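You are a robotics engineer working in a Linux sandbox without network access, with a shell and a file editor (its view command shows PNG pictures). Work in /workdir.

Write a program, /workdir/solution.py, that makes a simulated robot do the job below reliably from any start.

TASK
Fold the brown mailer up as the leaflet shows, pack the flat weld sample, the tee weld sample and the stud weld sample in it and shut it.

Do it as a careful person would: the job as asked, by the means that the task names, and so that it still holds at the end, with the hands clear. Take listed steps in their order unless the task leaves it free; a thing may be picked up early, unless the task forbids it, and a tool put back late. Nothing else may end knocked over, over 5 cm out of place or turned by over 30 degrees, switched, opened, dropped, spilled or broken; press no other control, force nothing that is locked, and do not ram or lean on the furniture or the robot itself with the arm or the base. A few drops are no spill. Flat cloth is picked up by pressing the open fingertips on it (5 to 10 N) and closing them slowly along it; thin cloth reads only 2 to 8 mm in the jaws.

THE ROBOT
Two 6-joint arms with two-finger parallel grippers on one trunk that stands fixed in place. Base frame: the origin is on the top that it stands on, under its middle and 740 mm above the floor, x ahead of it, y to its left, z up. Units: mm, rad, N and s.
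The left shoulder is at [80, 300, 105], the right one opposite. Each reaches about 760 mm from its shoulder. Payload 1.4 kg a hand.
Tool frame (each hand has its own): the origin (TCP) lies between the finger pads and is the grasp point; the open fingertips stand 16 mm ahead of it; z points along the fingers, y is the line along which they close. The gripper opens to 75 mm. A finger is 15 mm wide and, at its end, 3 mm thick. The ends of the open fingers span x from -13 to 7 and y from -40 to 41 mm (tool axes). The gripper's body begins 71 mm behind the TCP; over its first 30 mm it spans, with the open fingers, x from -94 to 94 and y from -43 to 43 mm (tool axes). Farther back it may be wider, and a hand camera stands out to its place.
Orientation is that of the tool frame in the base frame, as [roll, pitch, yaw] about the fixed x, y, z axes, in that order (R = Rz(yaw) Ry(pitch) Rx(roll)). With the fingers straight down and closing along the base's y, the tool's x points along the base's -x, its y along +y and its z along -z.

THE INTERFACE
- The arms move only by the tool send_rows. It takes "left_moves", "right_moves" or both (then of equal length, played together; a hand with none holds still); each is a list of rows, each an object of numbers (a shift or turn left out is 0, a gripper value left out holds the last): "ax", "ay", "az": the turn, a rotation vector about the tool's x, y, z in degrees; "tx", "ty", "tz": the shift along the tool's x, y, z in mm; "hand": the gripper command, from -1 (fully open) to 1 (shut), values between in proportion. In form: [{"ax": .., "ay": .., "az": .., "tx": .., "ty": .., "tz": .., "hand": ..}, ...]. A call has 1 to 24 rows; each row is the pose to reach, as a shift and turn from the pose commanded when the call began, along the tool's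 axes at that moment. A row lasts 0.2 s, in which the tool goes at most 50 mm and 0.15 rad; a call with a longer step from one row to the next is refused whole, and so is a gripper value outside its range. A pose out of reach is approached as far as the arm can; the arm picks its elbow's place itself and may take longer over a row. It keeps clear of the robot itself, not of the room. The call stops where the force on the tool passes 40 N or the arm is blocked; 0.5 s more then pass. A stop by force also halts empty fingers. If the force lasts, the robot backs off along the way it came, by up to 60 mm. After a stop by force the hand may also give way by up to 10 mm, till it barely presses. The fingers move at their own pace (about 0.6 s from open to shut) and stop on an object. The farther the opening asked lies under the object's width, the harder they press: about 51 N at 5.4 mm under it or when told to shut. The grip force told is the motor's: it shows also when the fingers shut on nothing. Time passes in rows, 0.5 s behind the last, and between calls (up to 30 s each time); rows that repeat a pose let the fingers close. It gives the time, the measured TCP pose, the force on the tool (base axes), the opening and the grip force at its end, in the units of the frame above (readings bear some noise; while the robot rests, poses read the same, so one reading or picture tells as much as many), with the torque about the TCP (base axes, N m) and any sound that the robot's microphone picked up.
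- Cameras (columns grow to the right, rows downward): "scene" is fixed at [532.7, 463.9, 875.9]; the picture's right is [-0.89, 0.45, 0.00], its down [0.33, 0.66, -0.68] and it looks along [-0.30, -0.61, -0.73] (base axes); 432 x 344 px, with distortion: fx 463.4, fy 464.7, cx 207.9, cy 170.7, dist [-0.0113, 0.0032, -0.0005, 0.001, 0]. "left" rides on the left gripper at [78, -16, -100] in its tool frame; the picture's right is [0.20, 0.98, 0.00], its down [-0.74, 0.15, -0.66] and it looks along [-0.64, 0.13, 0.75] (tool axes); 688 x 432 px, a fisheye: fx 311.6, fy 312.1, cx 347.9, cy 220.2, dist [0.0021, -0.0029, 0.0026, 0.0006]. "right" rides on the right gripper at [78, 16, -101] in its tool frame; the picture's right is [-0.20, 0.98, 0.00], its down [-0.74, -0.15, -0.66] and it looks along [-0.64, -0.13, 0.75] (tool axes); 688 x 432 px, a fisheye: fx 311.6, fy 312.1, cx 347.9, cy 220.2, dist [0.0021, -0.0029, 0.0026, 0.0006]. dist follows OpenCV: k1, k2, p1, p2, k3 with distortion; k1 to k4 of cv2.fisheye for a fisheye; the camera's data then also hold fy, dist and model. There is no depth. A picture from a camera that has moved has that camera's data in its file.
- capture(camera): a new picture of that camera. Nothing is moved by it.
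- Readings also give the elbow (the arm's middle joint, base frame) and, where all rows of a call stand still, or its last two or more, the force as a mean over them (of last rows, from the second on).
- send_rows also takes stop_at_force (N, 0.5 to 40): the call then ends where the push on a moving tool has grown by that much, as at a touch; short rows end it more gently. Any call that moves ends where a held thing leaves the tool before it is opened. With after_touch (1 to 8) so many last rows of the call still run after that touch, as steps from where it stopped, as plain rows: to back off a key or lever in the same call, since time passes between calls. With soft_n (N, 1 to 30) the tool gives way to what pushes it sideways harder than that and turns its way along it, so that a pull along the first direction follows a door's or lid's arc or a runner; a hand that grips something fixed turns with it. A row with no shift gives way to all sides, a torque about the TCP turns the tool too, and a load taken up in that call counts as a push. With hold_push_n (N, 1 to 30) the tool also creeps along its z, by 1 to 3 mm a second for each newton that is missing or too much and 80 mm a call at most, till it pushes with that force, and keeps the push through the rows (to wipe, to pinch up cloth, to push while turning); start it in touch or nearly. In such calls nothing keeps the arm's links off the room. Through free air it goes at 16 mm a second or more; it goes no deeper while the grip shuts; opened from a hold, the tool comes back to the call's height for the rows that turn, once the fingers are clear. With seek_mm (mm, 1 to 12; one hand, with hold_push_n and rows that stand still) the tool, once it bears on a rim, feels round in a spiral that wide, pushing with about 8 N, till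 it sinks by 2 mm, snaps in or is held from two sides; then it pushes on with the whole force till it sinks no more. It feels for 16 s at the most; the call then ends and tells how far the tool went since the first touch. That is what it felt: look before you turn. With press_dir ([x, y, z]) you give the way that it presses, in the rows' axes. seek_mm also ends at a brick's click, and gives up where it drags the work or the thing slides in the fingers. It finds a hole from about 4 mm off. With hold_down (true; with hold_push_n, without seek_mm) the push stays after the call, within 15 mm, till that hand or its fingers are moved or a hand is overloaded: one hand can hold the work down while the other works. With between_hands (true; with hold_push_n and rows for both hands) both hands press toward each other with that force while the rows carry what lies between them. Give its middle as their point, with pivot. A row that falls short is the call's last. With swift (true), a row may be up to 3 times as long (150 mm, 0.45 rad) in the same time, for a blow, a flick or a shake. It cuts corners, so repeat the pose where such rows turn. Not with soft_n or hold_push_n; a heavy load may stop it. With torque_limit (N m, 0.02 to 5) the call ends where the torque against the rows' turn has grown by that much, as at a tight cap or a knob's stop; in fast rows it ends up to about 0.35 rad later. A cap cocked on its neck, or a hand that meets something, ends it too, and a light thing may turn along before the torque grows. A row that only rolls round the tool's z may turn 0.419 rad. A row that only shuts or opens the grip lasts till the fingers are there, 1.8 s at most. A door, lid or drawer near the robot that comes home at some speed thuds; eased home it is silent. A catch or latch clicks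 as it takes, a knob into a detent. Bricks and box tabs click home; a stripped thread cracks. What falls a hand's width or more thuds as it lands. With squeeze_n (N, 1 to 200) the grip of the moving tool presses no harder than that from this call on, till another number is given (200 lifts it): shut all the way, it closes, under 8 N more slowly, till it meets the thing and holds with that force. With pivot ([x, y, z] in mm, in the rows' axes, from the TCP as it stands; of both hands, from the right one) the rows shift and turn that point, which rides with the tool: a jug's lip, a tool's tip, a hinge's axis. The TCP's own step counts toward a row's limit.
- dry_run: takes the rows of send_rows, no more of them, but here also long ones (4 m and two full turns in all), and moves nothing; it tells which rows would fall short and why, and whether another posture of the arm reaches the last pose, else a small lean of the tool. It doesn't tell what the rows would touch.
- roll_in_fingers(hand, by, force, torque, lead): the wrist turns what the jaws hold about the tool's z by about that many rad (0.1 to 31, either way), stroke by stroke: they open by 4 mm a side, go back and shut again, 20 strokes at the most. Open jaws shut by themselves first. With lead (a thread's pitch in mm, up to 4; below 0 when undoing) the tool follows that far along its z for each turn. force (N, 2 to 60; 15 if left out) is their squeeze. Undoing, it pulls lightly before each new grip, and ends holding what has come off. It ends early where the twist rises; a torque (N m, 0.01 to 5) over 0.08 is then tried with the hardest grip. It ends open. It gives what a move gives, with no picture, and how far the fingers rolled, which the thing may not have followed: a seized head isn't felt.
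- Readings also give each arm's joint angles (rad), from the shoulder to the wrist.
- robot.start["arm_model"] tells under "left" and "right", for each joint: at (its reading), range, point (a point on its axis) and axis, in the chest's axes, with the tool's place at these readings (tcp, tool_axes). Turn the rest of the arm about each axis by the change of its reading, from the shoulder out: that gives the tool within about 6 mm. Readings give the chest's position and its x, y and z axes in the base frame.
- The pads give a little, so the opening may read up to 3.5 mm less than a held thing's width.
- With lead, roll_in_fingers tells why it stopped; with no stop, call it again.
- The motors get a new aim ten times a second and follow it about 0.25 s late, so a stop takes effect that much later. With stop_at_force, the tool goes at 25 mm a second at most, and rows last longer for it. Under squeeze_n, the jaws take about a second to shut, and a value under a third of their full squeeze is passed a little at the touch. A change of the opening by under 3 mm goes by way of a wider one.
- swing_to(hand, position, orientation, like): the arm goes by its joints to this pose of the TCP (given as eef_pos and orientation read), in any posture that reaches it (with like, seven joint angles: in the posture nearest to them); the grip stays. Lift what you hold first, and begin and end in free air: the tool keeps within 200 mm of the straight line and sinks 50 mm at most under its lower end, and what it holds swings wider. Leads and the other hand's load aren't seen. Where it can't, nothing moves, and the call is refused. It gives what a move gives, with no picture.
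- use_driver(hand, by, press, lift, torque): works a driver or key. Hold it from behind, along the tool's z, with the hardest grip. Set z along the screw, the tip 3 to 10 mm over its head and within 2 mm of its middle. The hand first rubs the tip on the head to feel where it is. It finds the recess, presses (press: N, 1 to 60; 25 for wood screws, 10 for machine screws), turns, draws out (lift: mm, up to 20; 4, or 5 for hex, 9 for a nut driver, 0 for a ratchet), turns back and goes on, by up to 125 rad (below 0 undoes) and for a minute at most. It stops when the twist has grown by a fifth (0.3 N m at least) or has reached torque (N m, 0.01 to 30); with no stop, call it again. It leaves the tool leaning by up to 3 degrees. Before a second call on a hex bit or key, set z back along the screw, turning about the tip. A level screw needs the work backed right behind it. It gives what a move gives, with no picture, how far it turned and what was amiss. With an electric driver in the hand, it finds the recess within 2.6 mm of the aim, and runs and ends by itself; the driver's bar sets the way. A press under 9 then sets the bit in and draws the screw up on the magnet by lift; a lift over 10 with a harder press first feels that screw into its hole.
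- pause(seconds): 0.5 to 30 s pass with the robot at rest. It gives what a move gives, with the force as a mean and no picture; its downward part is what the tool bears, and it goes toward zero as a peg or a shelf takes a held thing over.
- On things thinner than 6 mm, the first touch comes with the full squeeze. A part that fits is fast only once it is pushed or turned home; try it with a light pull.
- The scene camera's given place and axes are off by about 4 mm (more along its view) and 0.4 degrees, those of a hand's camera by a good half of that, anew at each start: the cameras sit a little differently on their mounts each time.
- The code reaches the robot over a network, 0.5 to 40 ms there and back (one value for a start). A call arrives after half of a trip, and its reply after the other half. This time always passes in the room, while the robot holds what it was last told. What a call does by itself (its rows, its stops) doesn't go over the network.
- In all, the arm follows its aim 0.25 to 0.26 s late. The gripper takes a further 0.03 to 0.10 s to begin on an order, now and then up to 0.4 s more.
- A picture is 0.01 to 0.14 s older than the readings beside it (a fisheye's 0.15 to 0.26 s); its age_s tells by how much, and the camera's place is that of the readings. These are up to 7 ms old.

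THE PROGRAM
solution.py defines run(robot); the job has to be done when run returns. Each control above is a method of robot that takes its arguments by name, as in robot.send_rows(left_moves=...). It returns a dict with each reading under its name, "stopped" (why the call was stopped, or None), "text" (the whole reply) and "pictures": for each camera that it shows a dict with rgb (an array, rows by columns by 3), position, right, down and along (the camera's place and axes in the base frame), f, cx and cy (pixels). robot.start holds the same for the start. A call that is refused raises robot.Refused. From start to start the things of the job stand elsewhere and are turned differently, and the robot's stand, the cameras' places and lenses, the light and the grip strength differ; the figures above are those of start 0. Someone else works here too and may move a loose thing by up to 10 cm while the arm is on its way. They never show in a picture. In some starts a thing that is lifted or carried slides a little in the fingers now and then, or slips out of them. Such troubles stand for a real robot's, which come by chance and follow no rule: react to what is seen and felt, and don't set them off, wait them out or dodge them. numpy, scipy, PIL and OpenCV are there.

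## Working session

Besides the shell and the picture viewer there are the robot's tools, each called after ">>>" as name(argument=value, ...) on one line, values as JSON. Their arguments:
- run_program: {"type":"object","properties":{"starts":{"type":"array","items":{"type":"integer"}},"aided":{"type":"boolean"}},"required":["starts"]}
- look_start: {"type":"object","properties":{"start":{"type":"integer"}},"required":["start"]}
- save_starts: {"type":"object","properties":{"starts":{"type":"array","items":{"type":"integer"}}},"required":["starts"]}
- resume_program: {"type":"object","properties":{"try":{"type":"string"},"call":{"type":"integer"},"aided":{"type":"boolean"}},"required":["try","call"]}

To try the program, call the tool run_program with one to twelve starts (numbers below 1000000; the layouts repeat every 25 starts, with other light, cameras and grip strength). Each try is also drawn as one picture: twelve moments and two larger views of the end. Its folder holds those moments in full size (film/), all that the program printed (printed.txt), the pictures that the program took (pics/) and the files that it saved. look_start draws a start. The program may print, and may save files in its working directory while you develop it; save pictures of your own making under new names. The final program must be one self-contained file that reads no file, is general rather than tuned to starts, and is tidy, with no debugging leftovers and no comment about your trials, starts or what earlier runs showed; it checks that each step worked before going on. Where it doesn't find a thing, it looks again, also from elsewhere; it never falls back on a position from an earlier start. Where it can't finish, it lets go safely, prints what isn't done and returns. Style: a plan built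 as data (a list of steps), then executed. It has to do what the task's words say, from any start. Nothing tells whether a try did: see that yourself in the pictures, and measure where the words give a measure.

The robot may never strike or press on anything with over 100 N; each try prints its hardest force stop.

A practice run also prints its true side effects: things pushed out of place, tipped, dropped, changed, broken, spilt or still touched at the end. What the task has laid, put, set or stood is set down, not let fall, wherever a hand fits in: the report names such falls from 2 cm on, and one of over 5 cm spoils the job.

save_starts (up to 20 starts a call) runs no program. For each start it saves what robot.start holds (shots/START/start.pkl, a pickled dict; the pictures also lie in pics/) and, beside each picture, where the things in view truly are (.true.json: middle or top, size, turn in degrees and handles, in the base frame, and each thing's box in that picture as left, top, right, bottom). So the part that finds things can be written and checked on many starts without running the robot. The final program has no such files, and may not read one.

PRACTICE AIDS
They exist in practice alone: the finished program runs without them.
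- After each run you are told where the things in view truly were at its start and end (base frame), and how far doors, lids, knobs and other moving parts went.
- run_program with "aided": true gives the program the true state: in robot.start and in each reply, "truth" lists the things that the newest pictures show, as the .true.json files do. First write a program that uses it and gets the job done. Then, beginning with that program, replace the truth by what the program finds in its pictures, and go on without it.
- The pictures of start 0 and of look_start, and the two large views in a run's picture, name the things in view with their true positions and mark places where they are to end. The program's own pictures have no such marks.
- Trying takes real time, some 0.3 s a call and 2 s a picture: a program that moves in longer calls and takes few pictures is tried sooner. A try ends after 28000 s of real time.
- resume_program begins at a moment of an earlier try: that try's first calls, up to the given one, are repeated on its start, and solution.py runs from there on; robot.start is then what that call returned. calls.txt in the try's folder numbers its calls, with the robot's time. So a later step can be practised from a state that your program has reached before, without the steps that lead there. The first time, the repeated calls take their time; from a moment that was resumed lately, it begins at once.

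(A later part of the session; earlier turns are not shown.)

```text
truly, at the end (base frame, mm): brown mailer middle [258.0, -18.0, 32.0], turned -117.0 degrees; brown mailer inside top [261.0, -20.0, 31.0], turned -117.0 degrees; stud weld sample middle [231.0, 285.0, 11.0], turned 83.0 degrees; brown mailer right lid wing middle [348.0, -176.0, 7.0], turned to -0.3 degrees (shut 90.0, open 0.0); brown mailer right inner wall middle [186.0, -183.0, 48.0], turned to 38.7 degrees (shut 90.0, open 0.0); brown mailer right back ear middle [279.0, -125.0, 29.0], turned to 87.9 degrees (shut 90.0, open 0.0); brown mailer right wall top middle [188.0, -155.0, 33.0], turned to 0.3 degrees (shut 90.0, open 0.0); brown mailer right outer wall middle [204.0, -124.0, 32.0], turned to 0.3 degrees (shut 90.0, open 0.0); brown mailer left wall top middle [342.0, 81.0, 73.0], turned to 37.8 degrees (shut 90.0, open 0.0); brown mailer right front ear middle [212.0, -91.0, 76.0], turned to 88.2 degrees (shut 90.0, open 0.0); brown mailer left outer wall middle [319.0, 71.0, 51.0], turned to 51.5 degrees (shut 90.0, open 0.0); brown mailer left front ear middle [289.0, 61.0, 76.0], turned to 89.5 degrees (shut 90.0, open 0.0); brown mailer tuck flap middle [461.0, -122.0, 0.0], turned to -0.5 degrees (shut 90.0, open 0.0); brown mailer lid middle [393.0, -88.0, 7.0], turned to -12.7 degrees (shut 90.0, open 0.0); brown mailer left inner wall middle [336.0, 52.0, 83.0], turned to 72.0 degrees (shut 90.0, open 0.0); brown mailer back wall middle [322.0, -51.0, 6.0], turned to 44.0 degrees (shut 90.0, open 0.0)
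truly, parts that move: brown mailer right front ear turns from 90 (shut) to 0 (open) degrees: -0 at the start, -26.5 to 151.7 on the way, 88.2 at the end; brown mailer right wall top turns from 90 (shut) to 0 (open) degrees: -0 at the start, -1.6 to 0.8 on the way, 0.3 at the end; brown mailer right inner wall turns from 90 (shut) to 0 (open) degrees: -0 at the start, -0.1 to 72.9 on the way, 38.7 at the end; brown mailer right outer wall turns from 90 (shut) to 0 (open) degrees: -0 at the start, -0.2 to 3.7 on the way, 0.3 at the end; brown mailer front wall turns from 90 (shut) to 0 (open) degrees: 0 at the start, 0 to 147.6 on the way, 83.6 at the end; brown mailer right back ear turns from 90 (shut) to 0 (open) degrees: 0 at the start, 0 to 151 on the way, 87.9 at the end; brown mailer back wall turns from 90 (shut) to 0 (open) degrees: -0 at the start, -0.3 to 91.8 on the way, 44 at the end; brown mailer tuck flap turns from 90 (shut) to 0 (open) degrees: -0 at the start, -0.9 to -0 on the way, -0.5 at the end

start 10: the program ran to its end; ended at 1703 s after 967 calls; force stops 0; side effects: none; picture: runs/063_start10/film.png
truly, at the start (base frame, mm): brown mailer middle [239.0, -282.0, 2.0], turned 84.0 degrees; flat weld sample middle [291.0, 41.0, 9.0], turned -13.0 degrees; brown mailer inside top [235.0, -281.0, 3.0], turned 84.0 degrees; tee weld sample middle [172.0, 223.0, 9.0], turned 66.0 degrees; stud weld sample middle [117.0, -31.0, 11.0], turned -82.0 degrees; brown mailer front wall middle [320.0, -290.0, 2.0], turned to 0.0 degrees (shut 90.0, open 0.0); brown mailer right front ear middle [330.0, -183.0, 2.0], turned to -0.0 degrees (shut 90.0, open 0.0); brown mailer left front ear middle [308.0, -397.0, 2.0], turned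 to -0.0 degrees (shut 90.0, open 0.0); brown mailer right outer wall middle [252.0, -163.0, 2.0], turned to -0.0 degrees (shut 90.0, open 0.0); brown mailer left outer wall middle [227.0, -400.0, 2.0], turned to -0.0 degrees (shut 90.0, open 0.0); brown mailer right wall top middle [255.0, -130.0, 2.0], turned to -0.0 degrees (shut 90.0, open 0.0); brown mailer left wall top middle [223.0, -434.0, 2.0], turned to -0.0 degrees (shut 90.0, open 0.0); brown mailer back wall middle [157.0, -273.0, 2.0], turned to -0.0 degrees (shut 90.0, open 0.0); brown mailer right inner wall middle [259.0, -97.0, 2.0], turned to -0.0 degrees (shut 90.0, open 0.0); brown mailer left inner wall middle [220.0, -467.0, 2.0], turned to -0.0 degrees (shut 90.0, open 0.0); brown mailer right back ear middle [170.0, -166.0, 2.0], turned to 0.0 degrees (shut 90.0, open 0.0)
truly, at the end (base frame, mm): brown mailer middle [236.0, -5.0, 1.0], turned -76.0 degrees; flat weld sample middle [266.0, -6.0, 12.0], turned 106.0 degrees; brown mailer inside top [240.0, -4.0, 3.0], turned -76.0 degrees; tee weld sample middle [233.0, -49.0, 12.0], turned 14.0 degrees; stud weld sample middle [213.0, 18.0, 13.0], turned 104.0 degrees; brown mailer right wall top middle [257.0, -88.0, 63.0], turned to 89.3 degrees (shut 90.0, open 0.0); brown mailer right outer wall middle [257.0, -91.0, 32.0], turned to 89.5 degrees (shut 90.0, open 0.0); brown mailer right front ear middle [227.0, -95.0, 31.0], turned to 89.4 degrees (shut 90.0, open 0.0); brown mailer right inner wall middle [256.0, -84.0, 33.0], turned to 90.0 degrees (shut 90.0, open 0.0); brown mailer left back ear middle [242.0, 84.0, 30.0], turned to 89.5 degrees (shut 90.0, open 0.0); brown mailer left wall top middle [215.0, 77.0, 63.0], turned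 to 89.0 degrees (shut 90.0, open 0.0); brown mailer left outer wall middle [214.0, 80.0, 32.0], turned to 89.5 degrees (shut 90.0, open 0.0); brown mailer left lid wing middle [216.0, 69.0, 42.0], turned to 89.9 degrees (shut 90.0, open 0.0); brown mailer left front ear middle [186.0, 70.0, 31.0], turned to 89.4 degrees (shut 90.0, open 0.0); brown mailer back wall middle [285.0, 7.0, 32.0], turned to 91.2 degrees (shut 90.0, open 0.0); brown mailer lid middle [236.0, -5.0, 65.0], turned to 86.4 degrees (shut 90.0, open 0.0)
truly, parts that move: brown mailer front wall turns from 90 (shut) to 0 (open) degrees: 0 at the start, 0 to 147.4 on the way, 87.7 at the end; brown mailer right front ear turns from 90 (shut) to 0 (open) degrees: -0 at the start, -25.8 to 152.3 on the way, 89.4 at the end; brown mailer left front ear turns from 90 (shut) to 0 (open) degrees: -0 at the start, -25.8 to 152 on the way, 89.4 at the end; brown mailer right outer wall turns from 90 (shut) to 0 (open) degrees: -0 at the start, -0.3 to 90.8 on the way, 89.5 at the end; brown mailer left outer wall turns from 90 (shut) to 0 (open) degrees: -0 at the start, -1.4 to 90.5 on the way, 89.5 at the end; brown mailer right wall top turns from 90 (shut) to 0 (open) degrees: -0 at the start, -2.9 to 92.6 on the way, 89.3 at the end; brown mailer left wall top turns from 90 (shut) to 0 (open) degrees: -0 at the start, -2.9 to 94 on the way, 89 at the end; brown mailer back wall turns from 90 (shut) to 0 (open) degrees: -0 at the start, -0.2 to 91.3 on the way, 91.2 at the end

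start 11: the program ran to its end; ended at 1697 s after 981 calls; force stops 0; side effects: none; picture: runs/063_start11/film.png
truly, at the start (base frame, mm): brown mailer middle [199.0, -210.0, 2.0], turned 92.0 degrees; flat weld sample middle [139.0, 166.0, 9.0], turned -70.0 degrees; brown mailer inside top [195.0, -210.0, 3.0], turned 92.0 degrees; tee weld sample middle [262.0, 158.0, 9.0], turned 128.0 degrees; stud weld sample middle [-3.0, 146.0, 11.0], turned -93.0 degrees; brown mailer left front ear middle [284.0, -314.0, 2.0], turned to -0.0 degrees (shut 90.0, open 0.0); brown mailer front wall middle [281.0, -207.0, 2.0], turned to 0.0 degrees (shut 90.0, open 0.0); brown mailer left outer wall middle [204.0, -329.0, 2.0], turned to -0.0 degrees (shut 90.0, open 0.0); brown mailer left wall top middle [206.0, -363.0, 2.0], turned to -0.0 degrees (shut 90.0, open 0.0); brown mailer left inner wall middle [207.0, -396.0, 2.0], turned to -0.0 degrees (shut 90.0, open 0.0); brown mailer right front ear middle [275.0, -99.0, 2.0], turned to -0.0 degrees (shut 90.0, open 0.0); brown mailer left back ear middle [123.0, -321.0, 2.0], turned to 0.0 degrees (shut 90.0, open 0.0); brown mailer right outer wall middle [194.0, -91.0, 2.0], turned to -0.0 degrees (shut 90.0, open 0.0); brown mailer back wall middle [117.0, -214.0, 2.0], turned to -0.0 degrees (shut 90.0, open 0.0); brown mailer left lid wing middle [41.0, -316.0, 2.0], turned to 0.0 degrees (shut 90.0, open 0.0); brown mailer lid middle [37.0, -217.0, 2.0], turned to -0.0 degrees (shut 90.0, open 0.0)
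truly, at the end (base frame, mm): brown mailer middle [243.0, -5.0, 1.0], turned -73.0 degrees; flat weld sample middle [272.0, -10.0, 12.0], turned -74.0 degrees; brown mailer inside top [247.0, -4.0, 3.0], turned -73.0 degrees; tee weld sample middle [240.0, -49.0, 12.0], turned -164.0 degrees; stud weld sample middle [221.0, 11.0, 13.0], turned 108.0 degrees; brown mailer right wall top middle [268.0, -86.0, 62.0], turned to 90.5 degrees (shut 90.0, open 0.0); brown mailer right outer wall middle [269.0, -89.0, 32.0], turned to 89.5 degrees (shut 90.0, open 0.0); brown mailer right inner wall middle [267.0, -83.0, 33.0], turned to 88.8 degrees (shut 90.0, open 0.0); brown mailer left back ear middle [246.0, 85.0, 31.0], turned to 89.4 degrees (shut 90.0, open 0.0); brown mailer left wall top middle [218.0, 77.0, 62.0], turned to 90.7 degrees (shut 90.0, open 0.0); brown mailer left outer wall middle [217.0, 80.0, 32.0], turned to 89.5 degrees (shut 90.0, open 0.0); brown mailer left inner wall middle [219.0, 73.0, 33.0], turned to 88.6 degrees (shut 90.0, open 0.0); brown mailer left lid wing middle [223.0, 68.0, 39.0], turned to 94.3 degrees (shut 90.0, open 0.0); brown mailer back wall middle [292.0, 11.0, 32.0], turned to 89.3 degrees (shut 90.0, open 0.0); brown mailer lid middle [245.0, -4.0, 61.0], turned to 92.4 degrees (shut 90.0, open 0.0); brown mailer tuck flap middle [197.0, -19.0, 32.0], turned to 87.0 degrees (shut 90.0, open 0.0)
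truly, parts that move: brown mailer left front ear turns from 90 (shut) to 0 (open) degrees: -0 at the start, -27.3 to 153.4 on the way, 89.4 at the end; brown mailer front wall turns from 90 (shut) to 0 (open) degrees: 0 at the start, 0 to 147.9 on the way, 89.3 at the end; brown mailer left outer wall turns from 90 (shut) to 0 (open) degrees: -0 at the start, -7.2 to 90.5 on the way, 89.5 at the end; brown mailer left wall top turns from 90 (shut) to 0 (open) degrees: -0 at the start, -2 to 94.1 on the way, 90.7 at the end; brown mailer left inner wall turns from 90 (shut) to 0 (open) degrees: -0 at the start, -0 to 109.2 on the way, 88.6 at the end; brown mailer right front ear turns from 90 (shut) to 0 (open) degrees: -0 at the start, -27.3 to 152.1 on the way, 89.4 at the end; brown mailer left back ear turns from 90 (shut) to 0 (open) degrees: 0 at the start, 0 to 150.9 on the way, 89.4 at the end; brown mailer right outer wall turns from 90 (shut) to 0 (open) degrees: -0 at the start, -0.2 to 90.8 on the way, 89.5 at the end

start 13: the program ran to its end; ended at 1766 s after 1008 calls; force stops 2, the hardest at 51 N; side effects: none; picture: runs/063_start13/film.png
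truly, at the start (base frame, mm): brown mailer middle [207.0, -97.0, 2.0], turned 103.0 degrees; flat weld sample middle [263.0, 112.0, 9.0], turned -64.0 degrees; brown mailer inside top [204.0, -98.0, 3.0], turned 103.0 degrees; tee weld sample middle [363.0, 48.0, 9.0], turned -6.0 degrees; stud weld sample middle [103.0, 72.0, 11.0], turned -91.0 degrees; brown mailer left front ear middle [310.0, -183.0, 2.0], turned to -0.0 degrees (shut 90.0, open 0.0); brown mailer left inner wall middle [249.0, -278.0, 2.0], turned to -0.0 degrees (shut 90.0, open 0.0); brown mailer left wall top middle [242.0, -246.0, 2.0], turned to -0.0 degrees (shut 90.0, open 0.0); brown mailer left outer wall middle [234.0, -213.0, 2.0], turned to -0.0 degrees (shut 90.0, open 0.0); brown mailer front wall middle [287.0, -78.0, 2.0], turned to -0.0 degrees (shut 90.0, open 0.0); brown mailer left back ear middle [153.0, -220.0, 2.0], turned to 0.0 degrees (shut 90.0, open 0.0); brown mailer right front ear middle [262.0, 26.0, 2.0], turned to -0.0 degrees (shut 90.0, open 0.0); brown mailer right inner wall middle [166.0, 84.0, 2.0], turned to -0.0 degrees (shut 90.0, open 0.0); brown mailer back wall middle [127.0, -115.0, 2.0], turned to 0.0 degrees (shut 90.0, open 0.0); brown mailer right wall top middle [173.0, 52.0, 2.0], turned to -0.0 degrees (shut 90.0, open 0.0); brown mailer left lid wing middle [71.0, -230.0, 2.0], turned to 0.0 degrees (shut 90.0, open 0.0)
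truly, at the end (base frame, mm): brown mailer middle [247.0, -23.0, 37.0], turned -114.0 degrees; flat weld sample middle [311.0, -393.0, 9.0], turned 160.0 degrees; brown mailer inside top [251.0, -24.0, 35.0], turned -114.0 degrees; stud weld sample middle [271.0, -479.0, 11.0], turned 141.0 degrees; brown mailer right inner wall middle [186.0, -192.0, 51.0], turned to 36.5 degrees (shut 90.0, open 0.0); brown mailer right lid wing middle [343.0, -174.0, 2.0], turned to 0.1 degrees (shut 90.0, open 0.0); brown mailer right wall top middle [186.0, -163.0, 38.0], turned to 0.3 degrees (shut 90.0, open 0.0); brown mailer right back ear middle [274.0, -127.0, 25.0], turned to 89.9 degrees (shut 90.0, open 0.0); brown mailer right outer wall middle [199.0, -132.0, 37.0], turned to 0.4 degrees (shut 90.0, open 0.0); brown mailer right front ear middle [211.0, -99.0, 83.0], turned to 90.2 degrees (shut 90.0, open 0.0); brown mailer left wall top middle [330.0, 79.0, 74.0], turned to 35.4 degrees (shut 90.0, open 0.0); brown mailer left outer wall middle [306.0, 69.0, 54.0], turned to 51.5 degrees (shut 90.0, open 0.0); brown mailer left front ear middle [280.0, 56.0, 82.0], turned to 88.6 degrees (shut 90.0, open 0.0); brown mailer left inner wall middle [328.0, 50.0, 84.0], turned to 73.0 degrees (shut 90.0, open 0.0); brown mailer tuck flap middle [453.0, -114.0, 1.0], turned to -0.6 degrees (shut 90.0, open 0.0); brown mailer lid middle [383.0, -83.0, 2.0], turned to -0.2 degrees (shut 90.0, open 0.0)
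truly, parts that move: brown mailer left front ear turns from 90 (shut) to 0 (open) degrees: -0 at the start, -27.8 to 153.1 on the way, 88.6 at the end; brown mailer left inner wall turns from 90 (shut) to 0 (open) degrees: -0 at the start, -0.1 to 123.8 on the way, 73 at the end; brown mailer left wall top turns from 90 (shut) to 0 (open) degrees: -0 at the start, -2 to 62.3 on the way, 35.4 at the end; brown mailer left outer wall turns from 90 (shut) to 0 (open) degrees: -0 at the start, -0.2 to 90.5 on the way, 51.5 at the end; brown mailer front wall turns from 90 (shut) to 0 (open) degrees: -0 at the start, -0 to 148.3 on the way, 83 at the end; brown mailer left back ear turns from 90 (shut) to 0 (open) degrees: 0 at the start, 0 to 149.7 on the way, 89.1 at the end; brown mailer right front ear turns from 90 (shut) to 0 (open) degrees: -0 at the start, -27.8 to 152.2 on the way, 90.2 at the end; brown mailer right inner wall turns from 90 (shut) to 0 (open) degrees: -0 at the start, -0 to 69.3 on the way, 36.5 at the end

start 14: the program ran to its end; ended at 1471 s after 852 calls; force stops 0; side effects: none; picture: runs/063_start14/film.png
truly, at the start (base frame, mm): brown mailer middle [184.0, -88.0, 2.0], turned 101.0 degrees; flat weld sample middle [311.0, 157.0, 9.0], turned -155.0 degrees; brown mailer inside top [180.0, -89.0, 3.0], turned 101.0 degrees; tee weld sample middle [129.0, 152.0, 9.0], turned 97.0 degrees; stud weld sample middle [178.0, 68.0, 14.0], turned -40.0 degrees; brown mailer left front ear middle [283.0, -179.0, 2.0], turned to -0.0 degrees (shut 90.0, open 0.0); brown mailer left inner wall middle [218.0, -271.0, 2.0], turned to -0.0 degrees (shut 90.0, open 0.0); brown mailer left wall top middle [212.0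, -238.0, 2.0], turned to -0.0 degrees (shut 90.0, open 0.0); brown mailer left outer wall middle [206.0, -205.0, 2.0], turned to 0.0 degrees (shut 90.0, open 0.0); brown mailer front wall middle [264.0, -73.0, 2.0], turned to 0.0 degrees (shut 90.0, open 0.0); brown mailer left back ear middle [125.0, -209.0, 2.0], turned to 0.0 degrees (shut 90.0, open 0.0); brown mailer right front ear middle [243.0, 32.0, 2.0], turned to 0.0 degrees (shut 90.0, open 0.0); brown mailer right inner wall middle [149.0, 94.0, 2.0], turned to 0.0 degrees (shut 90.0, open 0.0); brown mailer right wall top middle [155.0, 62.0, 2.0], turned to 0.0 degrees (shut 90.0, open 0.0); brown mailer back wall middle [103.0, -103.0, 2.0], turned to -0.0 degrees (shut 90.0, open 0.0); brown mailer right outer wall middle [162.0, 29.0, 2.0], turned to -0.0 degrees (shut 90.0, open 0.0)
truly, at the end (base frame, mm): brown mailer middle [242.0, -2.0, 1.0], turned -73.0 degrees; flat weld sample middle [271.0, 12.0, 12.0], turned 105.0 degrees; brown mailer inside top [246.0, -1.0, 3.0], turned -73.0 degrees; tee weld sample middle [238.0, -46.0, 12.0], turned -165.0 degrees; stud weld sample middle [225.0, 13.0, 13.0], turned -74.0 degrees; brown mailer right wall top middle [268.0, -83.0, 62.0], turned to 90.2 degrees (shut 90.0, open 0.0); brown mailer right outer wall middle [269.0, -86.0, 32.0], turned to 89.5 degrees (shut 90.0, open 0.0); brown mailer left back ear middle [244.0, 88.0, 30.0], turned to 89.4 degrees (shut 90.0, open 0.0); brown mailer right inner wall middle [267.0, -79.0, 33.0], turned to 89.1 degrees (shut 90.0, open 0.0); brown mailer left wall top middle [217.0, 79.0, 62.0], turned to 90.4 degrees (shut 90.0, open 0.0); brown mailer left outer wall middle [216.0, 83.0, 32.0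], turned to 89.5 degrees (shut 90.0, open 0.0); brown mailer left inner wall middle [218.0, 76.0, 33.0], turned to 89.0 degrees (shut 90.0, open 0.0); brown mailer left lid wing middle [222.0, 71.0, 38.0], turned to 94.3 degrees (shut 90.0, open 0.0); brown mailer back wall middle [291.0, 14.0, 32.0], turned to 90.2 degrees (shut 90.0, open 0.0); brown mailer lid middle [244.0, -1.0, 61.0], turned to 92.0 degrees (shut 90.0, open 0.0); brown mailer tuck flap middle [196.0, -16.0, 32.0], turned to 87.6 degrees (shut 90.0, open 0.0)
truly, parts that move: brown mailer left front ear turns from 90 (shut) to 0 (open) degrees: -0 at the start, -27.5 to 153.1 on the way, 89.4 at the end; brown mailer left inner wall turns from 90 (shut) to 0 (open) degrees: -0 at the start, -0 to 109 on the way, 89 at the end; brown mailer left wall top turns from 90 (shut) to 0 (open) degrees: -0 at the start, -2.2 to 93.6 on the way, 90.4 at the end; brown mailer left outer wall turns from 90 (shut) to 0 (open) degrees: 0 at the start, -0.2 to 90.5 on the way, 89.5 at the end; brown mailer front wall turns from 90 (shut) to 0 (open) degrees: 0 at the start, 0 to 147.9 on the way, 90.1 at the end; brown mailer left back ear turns from 90 (shut) to 0 (open) degrees: 0 at the start, 0 to 150.6 on the way, 89.4 at the end; brown mailer right front ear turns from 90 (shut) to 0 (open) degrees: 0 at the start, -27.5 to 152.5 on the way, 89.4 at the end; brown mailer right inner wall turns from 90 (shut) to 0 (open) degrees: 0 at the start, -0.1 to 109.7 on the way, 89.1 at the end

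start 18: the program ran to its end; ended at 1587 s after 898 calls; force stops 0; side effects: none; picture: runs/063_start18/film.png
truly, at the start (base frame, mm): brown mailer middle [186.0, -169.0, 2.0], turned 51.0 degrees; flat weld sample middle [223.0, 51.0, 9.0], turned 174.0 degrees; brown mailer inside top [183.0, -167.0, 3.0], turned 51.0 degrees; tee weld sample middle [369.0, -94.0, 9.0], turned -97.0 degrees; stud weld sample middle [336.0, 87.0, 11.0], turned 54.0 degrees; brown mailer front wall middle [249.0, -220.0, 2.0], turned to 0.0 degrees (shut 90.0, open 0.0); brown mailer right front ear middle [316.0, -136.0, 2.0], turned to -0.0 degrees (shut 90.0, open 0.0); brown mailer left front ear middle [181.0, -303.0, 2.0], turned to -0.0 degrees (shut 90.0, open 0.0); brown mailer right outer wall middle [260.0, -76.0, 2.0], turned to -0.0 degrees (shut 90.0, open 0.0); brown mailer right wall top middle [282.0, -50.0, 2.0], turned to -0.0 degrees (shut 90.0, open 0.0); brown mailer right inner wall middle [302.0, -24.0, 2.0], turned to -0.0 degrees (shut 90.0, open 0.0); brown mailer left outer wall middle [111.0, -262.0, 2.0], turned to -0.0 degrees (shut 90.0, open 0.0); brown mailer left wall top middle [90.0, -288.0, 2.0], turned to -0.0 degrees (shut 90.0, open 0.0); brown mailer back wall middle [122.0, -118.0, 2.0], turned to -0.0 degrees (shut 90.0, open 0.0); brown mailer left inner wall middle [69.0, -314.0, 2.0], turned to -0.0 degrees (shut 90.0, open 0.0); brown mailer right back ear middle [190.0, -35.0, 2.0], turned to 0.0 degrees (shut 90.0, open 0.0)
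truly, at the end (base frame, mm): brown mailer middle [235.0, -5.0, 1.0], turned -78.0 degrees; flat weld sample middle [260.0, 7.0, 12.0], turned 102.0 degrees; brown mailer inside top [239.0, -5.0, 3.0], turned -78.0 degrees; tee weld sample middle [212.0, 32.0, 12.0], turned -168.0 degrees; stud weld sample middle [225.0, -33.0, 13.0], turned 102.0 degrees; brown mailer right wall top middle [253.0, -89.0, 62.0], turned to 90.8 degrees (shut 90.0, open 0.0); brown mailer right outer wall middle [254.0, -92.0, 32.0], turned to 89.5 degrees (shut 90.0, open 0.0); brown mailer right inner wall middle [253.0, -85.0, 33.0], turned to 88.5 degrees (shut 90.0, open 0.0); brown mailer left back ear middle [246.0, 84.0, 31.0], turned to 89.4 degrees (shut 90.0, open 0.0); brown mailer left wall top middle [217.0, 78.0, 62.0], turned to 90.7 degrees (shut 90.0, open 0.0); brown mailer left outer wall middle [216.0, 81.0, 32.0], turned to 89.5 degrees (shut 90.0, open 0.0); brown mailer left inner wall middle [218.0, 74.0, 33.0], turned to 88.6 degrees (shut 90.0, open 0.0); brown mailer left lid wing middle [222.0, 69.0, 40.0], turned to 93.2 degrees (shut 90.0, open 0.0); brown mailer lid middle [238.0, -5.0, 62.0], turned to 91.6 degrees (shut 90.0, open 0.0); brown mailer back wall middle [286.0, 6.0, 32.0], turned to 88.7 degrees (shut 90.0, open 0.0); brown mailer tuck flap middle [189.0, -16.0, 35.0], turned to 87.8 degrees (shut 90.0, open 0.0)
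truly, parts that move: brown mailer front wall turns from 90 (shut) to 0 (open) degrees: 0 at the start, 0 to 148.9 on the way, 89.4 at the end; brown mailer right front ear turns from 90 (shut) to 0 (open) degrees: -0 at the start, -29.2 to 152.1 on the way, 89.4 at the end; brown mailer left front ear turns from 90 (shut) to 0 (open) degrees: -0 at the start, -29.2 to 151.9 on the way, 89.4 at the end; brown mailer right outer wall turns from 90 (shut) to 0 (open) degrees: -0 at the start, -0.4 to 90.8 on the way, 89.5 at the end; brown mailer right wall top turns from 90 (shut) to 0 (open) degrees: -0 at the start, -3 to 93.1 on the way, 90.8 at the end; brown mailer right inner wall turns from 90 (shut) to 0 (open) degrees: -0 at the start, -0.1 to 108 on the way, 88.5 at the end; brown mailer left outer wall turns from 90 (shut) to 0 (open) degrees: -0 at the start, -0.2 to 90.5 on the way, 89.5 at the end; brown mailer left wall top turns from 90 (shut) to 0 (open) degrees: -0 at the start, -2.1 to 94.8 on the way, 90.7 at the end

start 24: the program ran to its end; ended at 1958 s after 1150 calls; force stops 1, the hardest at 44 N; side effects: none; picture: runs/063_start24/film.png
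truly, at the start (base frame, mm): brown mailer middle [176.0, -69.0, 2.0], turned 77.0 degrees; flat weld sample middle [149.0, 211.0, 9.0], turned 2.0 degrees; brown mailer inside top [172.0, -68.0, 3.0], turned 77.0 degrees; tee weld sample middle [322.0, 87.0, 9.0], turned 166.0 degrees; stud weld sample middle [203.0, 127.0, 13.0], turned 64.0 degrees; brown mailer left front ear middle [230.0, -192.0, 2.0], turned to -0.0 degrees (shut 90.0, open 0.0); brown mailer front wall middle [255.0, -88.0, 2.0], turned to -0.0 degrees (shut 90.0, open 0.0); brown mailer right inner wall middle [219.0, 111.0, 2.0], turned to 0.0 degrees (shut 90.0, open 0.0); brown mailer left wall top middle [141.0, -218.0, 2.0], turned to -0.0 degrees (shut 90.0, open 0.0); brown mailer left inner wall middle [133.0, -250.0, 2.0], turned to -0.0 degrees (shut 90.0, open 0.0); brown mailer left outer wall middle [148.0, -185.0, 2.0], turned to -0.0 degrees (shut 90.0, open 0.0); brown mailer right wall top middle [211.0, 79.0, 2.0], turned to -0.0 degrees (shut 90.0, open 0.0); brown mailer right front ear middle [279.0, 17.0, 2.0], turned to -0.0 degrees (shut 90.0, open 0.0); brown mailer right outer wall middle [203.0, 46.0, 2.0], turned to -0.0 degrees (shut 90.0, open 0.0); brown mailer left back ear middle [73.0, -155.0, 2.0], turned to 0.0 degrees (shut 90.0, open 0.0); brown mailer back wall middle [96.0, -50.0, 2.0], turned to 0.0 degrees (shut 90.0, open 0.0)
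truly, at the end (base frame, mm): brown mailer middle [268.0, 2.0, 2.0], turned -89.0 degrees; flat weld sample middle [95.0, 191.0, 9.0], turned -7.0 degrees; brown mailer inside top [272.0, 2.0, 3.0], turned -89.0 degrees; tee weld sample middle [224.0, 416.0, 9.0], turned 33.0 degrees; stud weld sample middle [319.0, 323.0, 11.0], turned 95.0 degrees; brown mailer left lid wing middle [330.0, 102.0, 112.0], turned to 0.8 degrees (shut 90.0, open 0.0); brown mailer right lid wing middle [333.0, -96.0, 112.0], turned to 0.9 degrees (shut 90.0, open 0.0); brown mailer left wall top middle [267.0, 87.0, 63.0], turned to 90.0 degrees (shut 90.0, open 0.0); brown mailer right wall top middle [269.0, -83.0, 62.0], turned to 91.1 degrees (shut 90.0, open 0.0); brown mailer left outer wall middle [267.0, 90.0, 32.0], turned to 89.5 degrees (shut 90.0, open 0.0); brown mailer right back ear middle [302.0, -83.0, 33.0], turned to 89.4 degrees (shut 90.0, open 0.0); brown mailer right outer wall middle [270.0, -87.0, 32.0], turned to 89.5 degrees (shut 90.0, open 0.0); brown mailer right inner wall middle [269.0, -80.0, 33.0], turned to 88.2 degrees (shut 90.0, open 0.0); brown mailer tuck flap middle [340.0, 3.0, 188.0], turned to -0.0 degrees (shut 90.0, open 0.0); brown mailer lid middle [332.0, 3.0, 112.0], turned to -0.0 degrees (shut 90.0, open 0.0); brown mailer back wall middle [323.0, 3.0, 32.0], turned to 83.8 degrees (shut 90.0, open 0.0)
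truly, parts that move: brown mailer left front ear turns from 90 (shut) to 0 (open) degrees: -0 at the start, -8.6 to 152.1 on the way, 89.4 at the end; brown mailer front wall turns from 90 (shut) to 0 (open) degrees: -0 at the start, -0 to 140.7 on the way, 90.1 at the end; brown mailer right inner wall turns from 90 (shut) to 0 (open) degrees: 0 at the start, 0 to 109.5 on the way, 88.2 at the end; brown mailer left wall top turns from 90 (shut) to 0 (open) degrees: -0 at the start, -2.8 to 91.7 on the way, 90 at the end; brown mailer left inner wall turns from 90 (shut) to 0 (open) degrees: -0 at the start, -0 to 109.2 on the way, 89.3 at the end; brown mailer left outer wall turns from 90 (shut) to 0 (open) degrees: -0 at the start, -2.5 to 90.9 on the way, 89.5 at the end; brown mailer right wall top turns from 90 (shut) to 0 (open) degrees: -0 at the start, -2.5 to 91.4 on the way, 91.1 at the end; brown mailer right front ear turns from 90 (shut) to 0 (open) degrees: -0 at the start, -8.6 to 152.1 on the way, 89.4 at the end
```

```bash
cd /workdir; for n in 2 3 4 6 8 9 10 11 13 14 18 24; do echo "--- $n: $(grep -E '^== [0-9]+ [0-9]+ ' runs/063_start$n/log.txt | awk '{print $3":"substr($NF,3)}' | tr '\n' ' ')"; grep -E "^Trying|^Working|^The |STOP|CRASH|FAILED" runs/063_start$n/log.txt | sed 's/  */ /g' | awk '/FAILED/{f=f" "$1; next} /STOP/{s=s" "$1; next} {print} END{print "   failed looks:"f; print "   stops:"s}' | cut -c1-170; done
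```

```text
--- 2: 0:1 1:17 2:41 3:78 4:139 5:349 6:490 7:548 8:610 9:668 10:810 11:903 12:956 13:1002 14:1236 
Trying to clear the stud sample away: there is no free place for the stud sample.
Trying to fold the other side: the side doesn't stay rolled in.
TROUBLE CRASH Traceback (most recent call last):
   failed looks:
   stops: 232 457
--- 3: 0:1 1:20 2:43 3:88 4:120 
Trying to clear the stud sample away: the stud sample isn't to be seen.
Trying to clear the stud sample away: the stud sample isn't to be seen.
Trying to clear the stud sample away: the stud sample isn't to be seen.
Trying to clear the stud sample away: the stud sample isn't to be seen.
   failed looks:
   stops:
--- 4: 0:1 1:16 2:38 3:73 4:99 5:145 6:254 7:254 8:343 9:404 10:535 11:634 12:687 13:732 14:954 15:1100 16:1157 17:1187 18:1229 19:1285 20:1346 21:1408 22:1490 23:1498 
   failed looks: 737
   stops: 110
--- 6: 0:1 1:24 2:45 3:55 4:85 5:111 6:216 7:216 8:287 9:346 10:440 11:553 12:604 13:650 14:818 15:966 16:1024 17:1060 18:1099 19:1164 20:1225 21:1286 22:1371 23:1379 
   failed looks:
   stops:
--- 8: 0:1 1:20 2:48 3:85 4:112 5:226 6:332 7:389 8:452 9:516 10:607 11:746 12:798 13:842 14:1068 15:1249 16:1314 17:1356 18:1387 19:1450 20:1510 21:1571 22:1657 23:1666 
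The stud sample was set down in the mailer, but the picture doesn't show it clearly.
   failed looks: 834
   stops:
--- 9: 0:1 1:19 2:40 3:86 4:180 5:204 6:292 7:354 8:412 9:473 10:565 11:679 12:730 13:776 
Trying to fold the back wall and one side: the side doesn't stay rolled in.
Trying to fold the back wall and one side: the mailer isn't where it was.
Trying to fold the back wall and one side: the mailer isn't where it was.
Trying to fold the back wall and one side: the mailer isn't where it was.
   failed looks: 679 867 873 876 879 882 886 890 893 895 897 900 903 906 909 913 917 920 922 924 927 930 933 936 940 944 947 949
   stops:
--- 10: 0:1 1:16 2:39 3:73 4:258 5:289 6:398 7:398 8:480 9:546 10:681 11:808 12:864 13:911 14:1082 15:1240 16:1308 17:1382 18:1421 19:1484 20:1546 21:1608 22:1695 23:1703 
Trying to pack the tee sample: the tee sample isn't in the right hand.
   failed looks: 853
   stops: 152
--- 11: 0:1 1:16 2:40 3:80 4:136 5:252 6:339 7:399 8:460 9:520 10:646 11:765 12:817 13:862 14:1096 15:1283 16:1343 17:1384 18:1415 19:1479 20:1540 21:1601 22:1688 23:1697 
Trying to clear the stud sample away: the left hand was stopped on its way: row 1 (row 1: the arm would meet the robot's body; short by 30.0 mm and 0.0 rad).
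   failed looks:
   stops: 82 118 119 120 121 122
--- 13: 0:1 1:19 2:43 3:206 4:231 5:260 6:378 7:378 8:459 9:517 10:649 11:768 12:822 13:866 
Trying to clear the flat sample away: the flat sample isn't in the right hand.
Trying to fold the back wall and one side: the side doesn't stay rolled in.
Trying to fold the back wall and one side: the mailer isn't where it was.
Trying to fold the back wall and one side: the mailer isn't where it was.
Trying to fold the back wall and one side: the mailer isn't where it was.
   failed looks: 923 929 932 935 938 941 945 948 950 952 955 958 961 964 967 971 974 976 978 981 984 987 990 993 997 1000 1002
   stops: 40 209 721 739 766 795 799 800 858 859
--- 14: 0:1 1:20 2:44 3:72 4:102 5:129 6:218 7:274 8:339 9:400 10:494 11:598 12:650 13:695 14:878 15:1037 16:1093 17:1126 18:1155 19:1260 20:1319 21:1377 22:1463 23:1471 
Trying to fold the tuck flap: the left hand has missed the tuck flap.
   failed looks: 704 735
   stops:
--- 18: 0:1 1:17 2:44 3:71 4:174 5:206 6:297 7:297 8:383 9:443 10:600 11:726 12:779 13:824 14:1042 15:1179 16:1236 17:1268 18:1305 19:1369 20:1428 21:1490 22:1578 23:1587 
   failed looks: 779
   stops:
--- 24: 0:1 1:20 2:44 3:224 4:260 5:288 6:399 7:399 8:481 9:578 10:672 11:801 12:856 13:904 14:1102 15:1303 
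Trying to clear the flat sample away: the flat sample isn't in the left hand.
Trying to clear the flat sample away: the flat sample isn't in the right hand.
Trying to clear the flat sample away: the right hand has no room at the flat sample.
Trying to pack the flat sample: the flat sample isn't to be seen.
Trying to pack the flat sample: the flat sample isn't to be seen.
Trying to pack the flat sample: the flat sample isn't to be seen.
TROUBLE CRASH Traceback (most recent call last):
   failed looks:
   stops: 38 65
```

```bash
cd /workdir; for n in 4 9; do echo "--- $n"; awk '/^-- .* roll_in/{c++} c==1' runs/063_start$n/log.txt | sed 's/  */ /g' | cut -c1-110 | sed -n '5,48p' | awk '/look/{print;exit}{print}'; done
```

```text
--- 4
472 l -133,-4,73 e 0,1,-1 F 2,-2,0 w57.3/0 
473 l -69,-4,49 e -1,1,0 F -5,4,1 w56.4/0 outer-=87 top-=50 inner-=48 
474 l -63,1,30 e -1,3,3 F -2,-6,1 w55.9/0 outer-=90 top-=62 inner-=58 
475 l -66,4,22 e -2,4,3 F -2,-3,0 w48.3/1 fe-=89 outer-=86 top-=68 inner-=68 
476 l -66,4,22 e -2,4,2 F -3,1,3 w48.3/0 
477 l -66,4,22 e -2,4,1 F -1,-1,4 w48.3/0 
478 l -66,4,22 e -1,3,1 F -3,-4,-1 w48.3/1 
480 r 96,32,32 e -7,-8,1 F 3,0,16 w2.2/56 outer-=90 inner-=106 
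481 l -80,7,13 e 0,0,0 F -1,-5,1 w14.7/1 
481 l -80,7,13 e 0,0,0 F -1,-5,1 w14.7/1 
482 l -80,7,13 e -2,-1,-1 F -1,5,2 w9.7/5 top-=70 inner-=110 
483 l -80,7,7 e -4,-10,-7 F -1,0,17 w9.8/4 top-=76 inner-=104 
484 l -80,7,7 e -4,-9,-7 F -1,0,18 w8.8/55 
486 l -84,-3,0 e 1,5,5 F -2,-8,9 w8.7/54 
487 l -84,-3,0 e 0,5,5 F -3,-6,10 w14.6/0 
488 l -80,7,13 e 0,-4,-4 F -1,4,-4 w14.8/0 
489 l -80,7,13 e -2,-4,-5 F -1,6,1 w9.4/9 
490 l -80,7,7 e -5,-11,-8 F 1,4,20 w9.0/30 
491 l -80,7,7 e -5,-11,-8 F 1,3,21 w9.0/30 
493 l -85,-5,-1 e 2,6,6 F -2,-9,16 w9.0/30 
494 l -85,-5,-1 e 1,6,5 F -3,-6,16 w14.7/0 inner-=102 
495 l -80,7,13 e 0,-4,-5 F -1,0,-5 w14.8/0 
496 l -80,8,13 e -2,-4,-5 F 0,7,0 w9.0/29 M256,-14,-123 
497 l -80,8,7 e -5,-11,-7 F 1,2,20 w9.0/30 top-=78 
498 l -80,8,7 e -5,-11,-7 F 1,1,20 w9.0/30 
500 l -85,-3,0 e 3,6,6 F -2,-7,13 w9.0/29 
501 l -85,-3,0 e 3,5,4 F -2,-5,11 w14.8/0 
502 l -80,8,13 e 0,-5,-5 F 0,4,-4 w15.0/0 
503 l -80,8,13 e -2,-5,-5 F -1,1,1 w9.1/24 
504 l -80,8,7 e -5,-12,-7 F 1,2,20 w9.1/24 
505 l -80,8,7 e -5,-12,-7 F 1,4,21 w8.7/57 
507 l -86,-4,0 e 2,6,6 F 0,-8,13 w8.5/56 top-=80 
508 l -86,-4,0 e 4,6,5 F -3,-5,11 w14.6/0 inner-=100 
509 l -80,8,13 e 0,-6,-5 F 1,3,-3 w14.7/0 
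510 l -80,8,13 e -3,-6,-5 F 0,1,1 w9.0/33 
511 l -80,8,7 e -5,-13,-8 F 2,2,22 w9.0/31 
512 l -80,8,7 e -5,-13,-8 F 1,3,22 w9.0/32 
 [('heard', 'click')]
514 l -85,-5,-1 e 2,6,7 F -2,-9,16 w9.0/32 
515 l -85,-5,-1 e 1,6,6 F 0,0,13 w14.7/0 
516 l -71,0,37 e -2,-4,-6 F -1,1,-3 w37.7/0 
517 l -95,-35,86 e 3,0,-4 F 2,0,-3 w37.4/0 
519 look l s137 d 1,-1,-1 back ear+:78/82 top+:-4/1 inner+:47/42 
--- 9
502 l -133,-6,73 e -2,2,0 F 0,1,2 w56.9/0 
503 l -133,-6,73 e -1,2,-1 F 0,0,0 w56.9/0 
504 l -133,-6,73 e -1,1,0 F 3,-1,-1 w56.9/0 
505 l -69,-6,49 e -2,-2,-2 F -2,0,1 w56.2/0 outer-=85 top-=53 inner-=50 
506 l -63,0,30 e -1,-1,-1 F -1,-5,0 w53.8/0 outer-=90 top-=58 inner-=68 
507 l -65,2,22 e 0,0,-1 F -1,-4,0 w48.5/1 top-=63 inner-=74 
509 r 95,27,32 e -4,-1,-2 F 2,-3,19 w2.2/54 top-=69 inner-=106 
510 l -80,2,13 e 0,0,0 F -2,3,0 w14.2/1 
510 l -80,2,13 e 0,0,0 F -2,3,0 w14.2/1 
511 l -80,2,13 e -1,0,-1 F 0,7,1 w9.4/21 fe-=90 inner-=111 
512 l -80,2,7 e -3,-8,-4 F 1,2,24 w9.1/21 
513 l -80,2,7 e -4,-8,-4 F 0,2,21 w8.6/55 top-=71 
515 l -84,-6,3 e 0,7,8 F 2,-7,15 w8.6/54 
516 l -84,-6,3 e 2,4,3 F 0,0,4 w14.9/0 inner-=105 
517 l -80,2,13 e -1,-3,-3 F 0,2,-4 w12.2/1 inner-=108 
518 l -80,2,13 e -2,-3,-3 F -3,0,0 w9.6/6 inner-=111 
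519 l -80,2,7 e -3,-11,-7 F 0,3,18 w9.8/6 
520 l -80,2,7 e -2,-10,-6 F 0,-1,19 w8.9/51 
522 l -83,-8,1 e 0,6,4 F 2,-4,7 w8.9/51 
523 l -83,-8,1 e 0,6,4 F -2,-6,4 w14.6/0 
524 l -80,2,13 e 0,-2,-3 F 0,2,-1 w14.6/1 top-=68 inner-=106 
525 l -80,3,13 e -2,-2,-3 F 0,6,-1 w9.4/17 M265,-19,-127 inner-=111 
526 l -80,3,7 e -3,-10,-6 F 1,0,18 w9.1/17 
527 l -80,3,7 e -4,-10,-6 F 1,2,20 w8.9/54 
529 l -84,-8,1 e 0,6,6 F 2,-1,12 w8.6/54 
530 l -84,-8,1 e 3,4,4 F 0,-5,5 w15.4/3 inner-=106 
532 r 96,25,32 e -5,-1,-2 F 2,-1,18 w2.2/54 
533 l -80,3,13 e -1,-4,-4 F -2,-3,-4 w14.4/1 
533 l -80,3,13 e -1,-4,-4 F -2,-3,-4 w14.4/1 
534 l -80,3,13 e -3,-4,-4 F -2,-6,0 w9.4/9 inner-=111 
535 l -80,3,7 e -4,-11,-8 F 0,2,20 w9.6/3 
536 l -80,3,7 e -4,-11,-9 F 0,0,19 w8.6/54 
538 l -83,-7,-2 e 1,6,6 F -1,-1,15 w8.6/54 
539 l -83,-7,-2 e -1,6,6 F -2,-8,16 w14.4/0 
540 l -79,4,13 e -1,-2,-4 F 1,6,-1 w14.4/0 inner-=107 
541 l -79,4,13 e -3,-2,-4 F 0,2,0 w9.4/7 inner-=111 
542 l -79,4,7 e -4,-9,-7 F 0,0,18 w9.6/8 
543 l -79,4,7 e -4,-10,-7 F 0,3,19 w8.6/54 
545 l -83,-6,0 e 1,6,5 F 0,2,9 w8.6/55 
546 l -83,-6,0 e 0,7,5 F 0,1,9 w14.6/0 
547 l -79,4,13 e -1,-2,-3 F -1,-3,-4 w14.2/0 inner-=107 
548 l -79,4,13 e -3,-2,-3 F 0,6,0 w9.1/24 inner-=111 
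549 l -79,4,7 e -5,-9,-7 F 0,-2,19 w8.9/24 
550 l -79,4,7 e -5,-9,-7 F 0,-2,20 w8.9/24 
```

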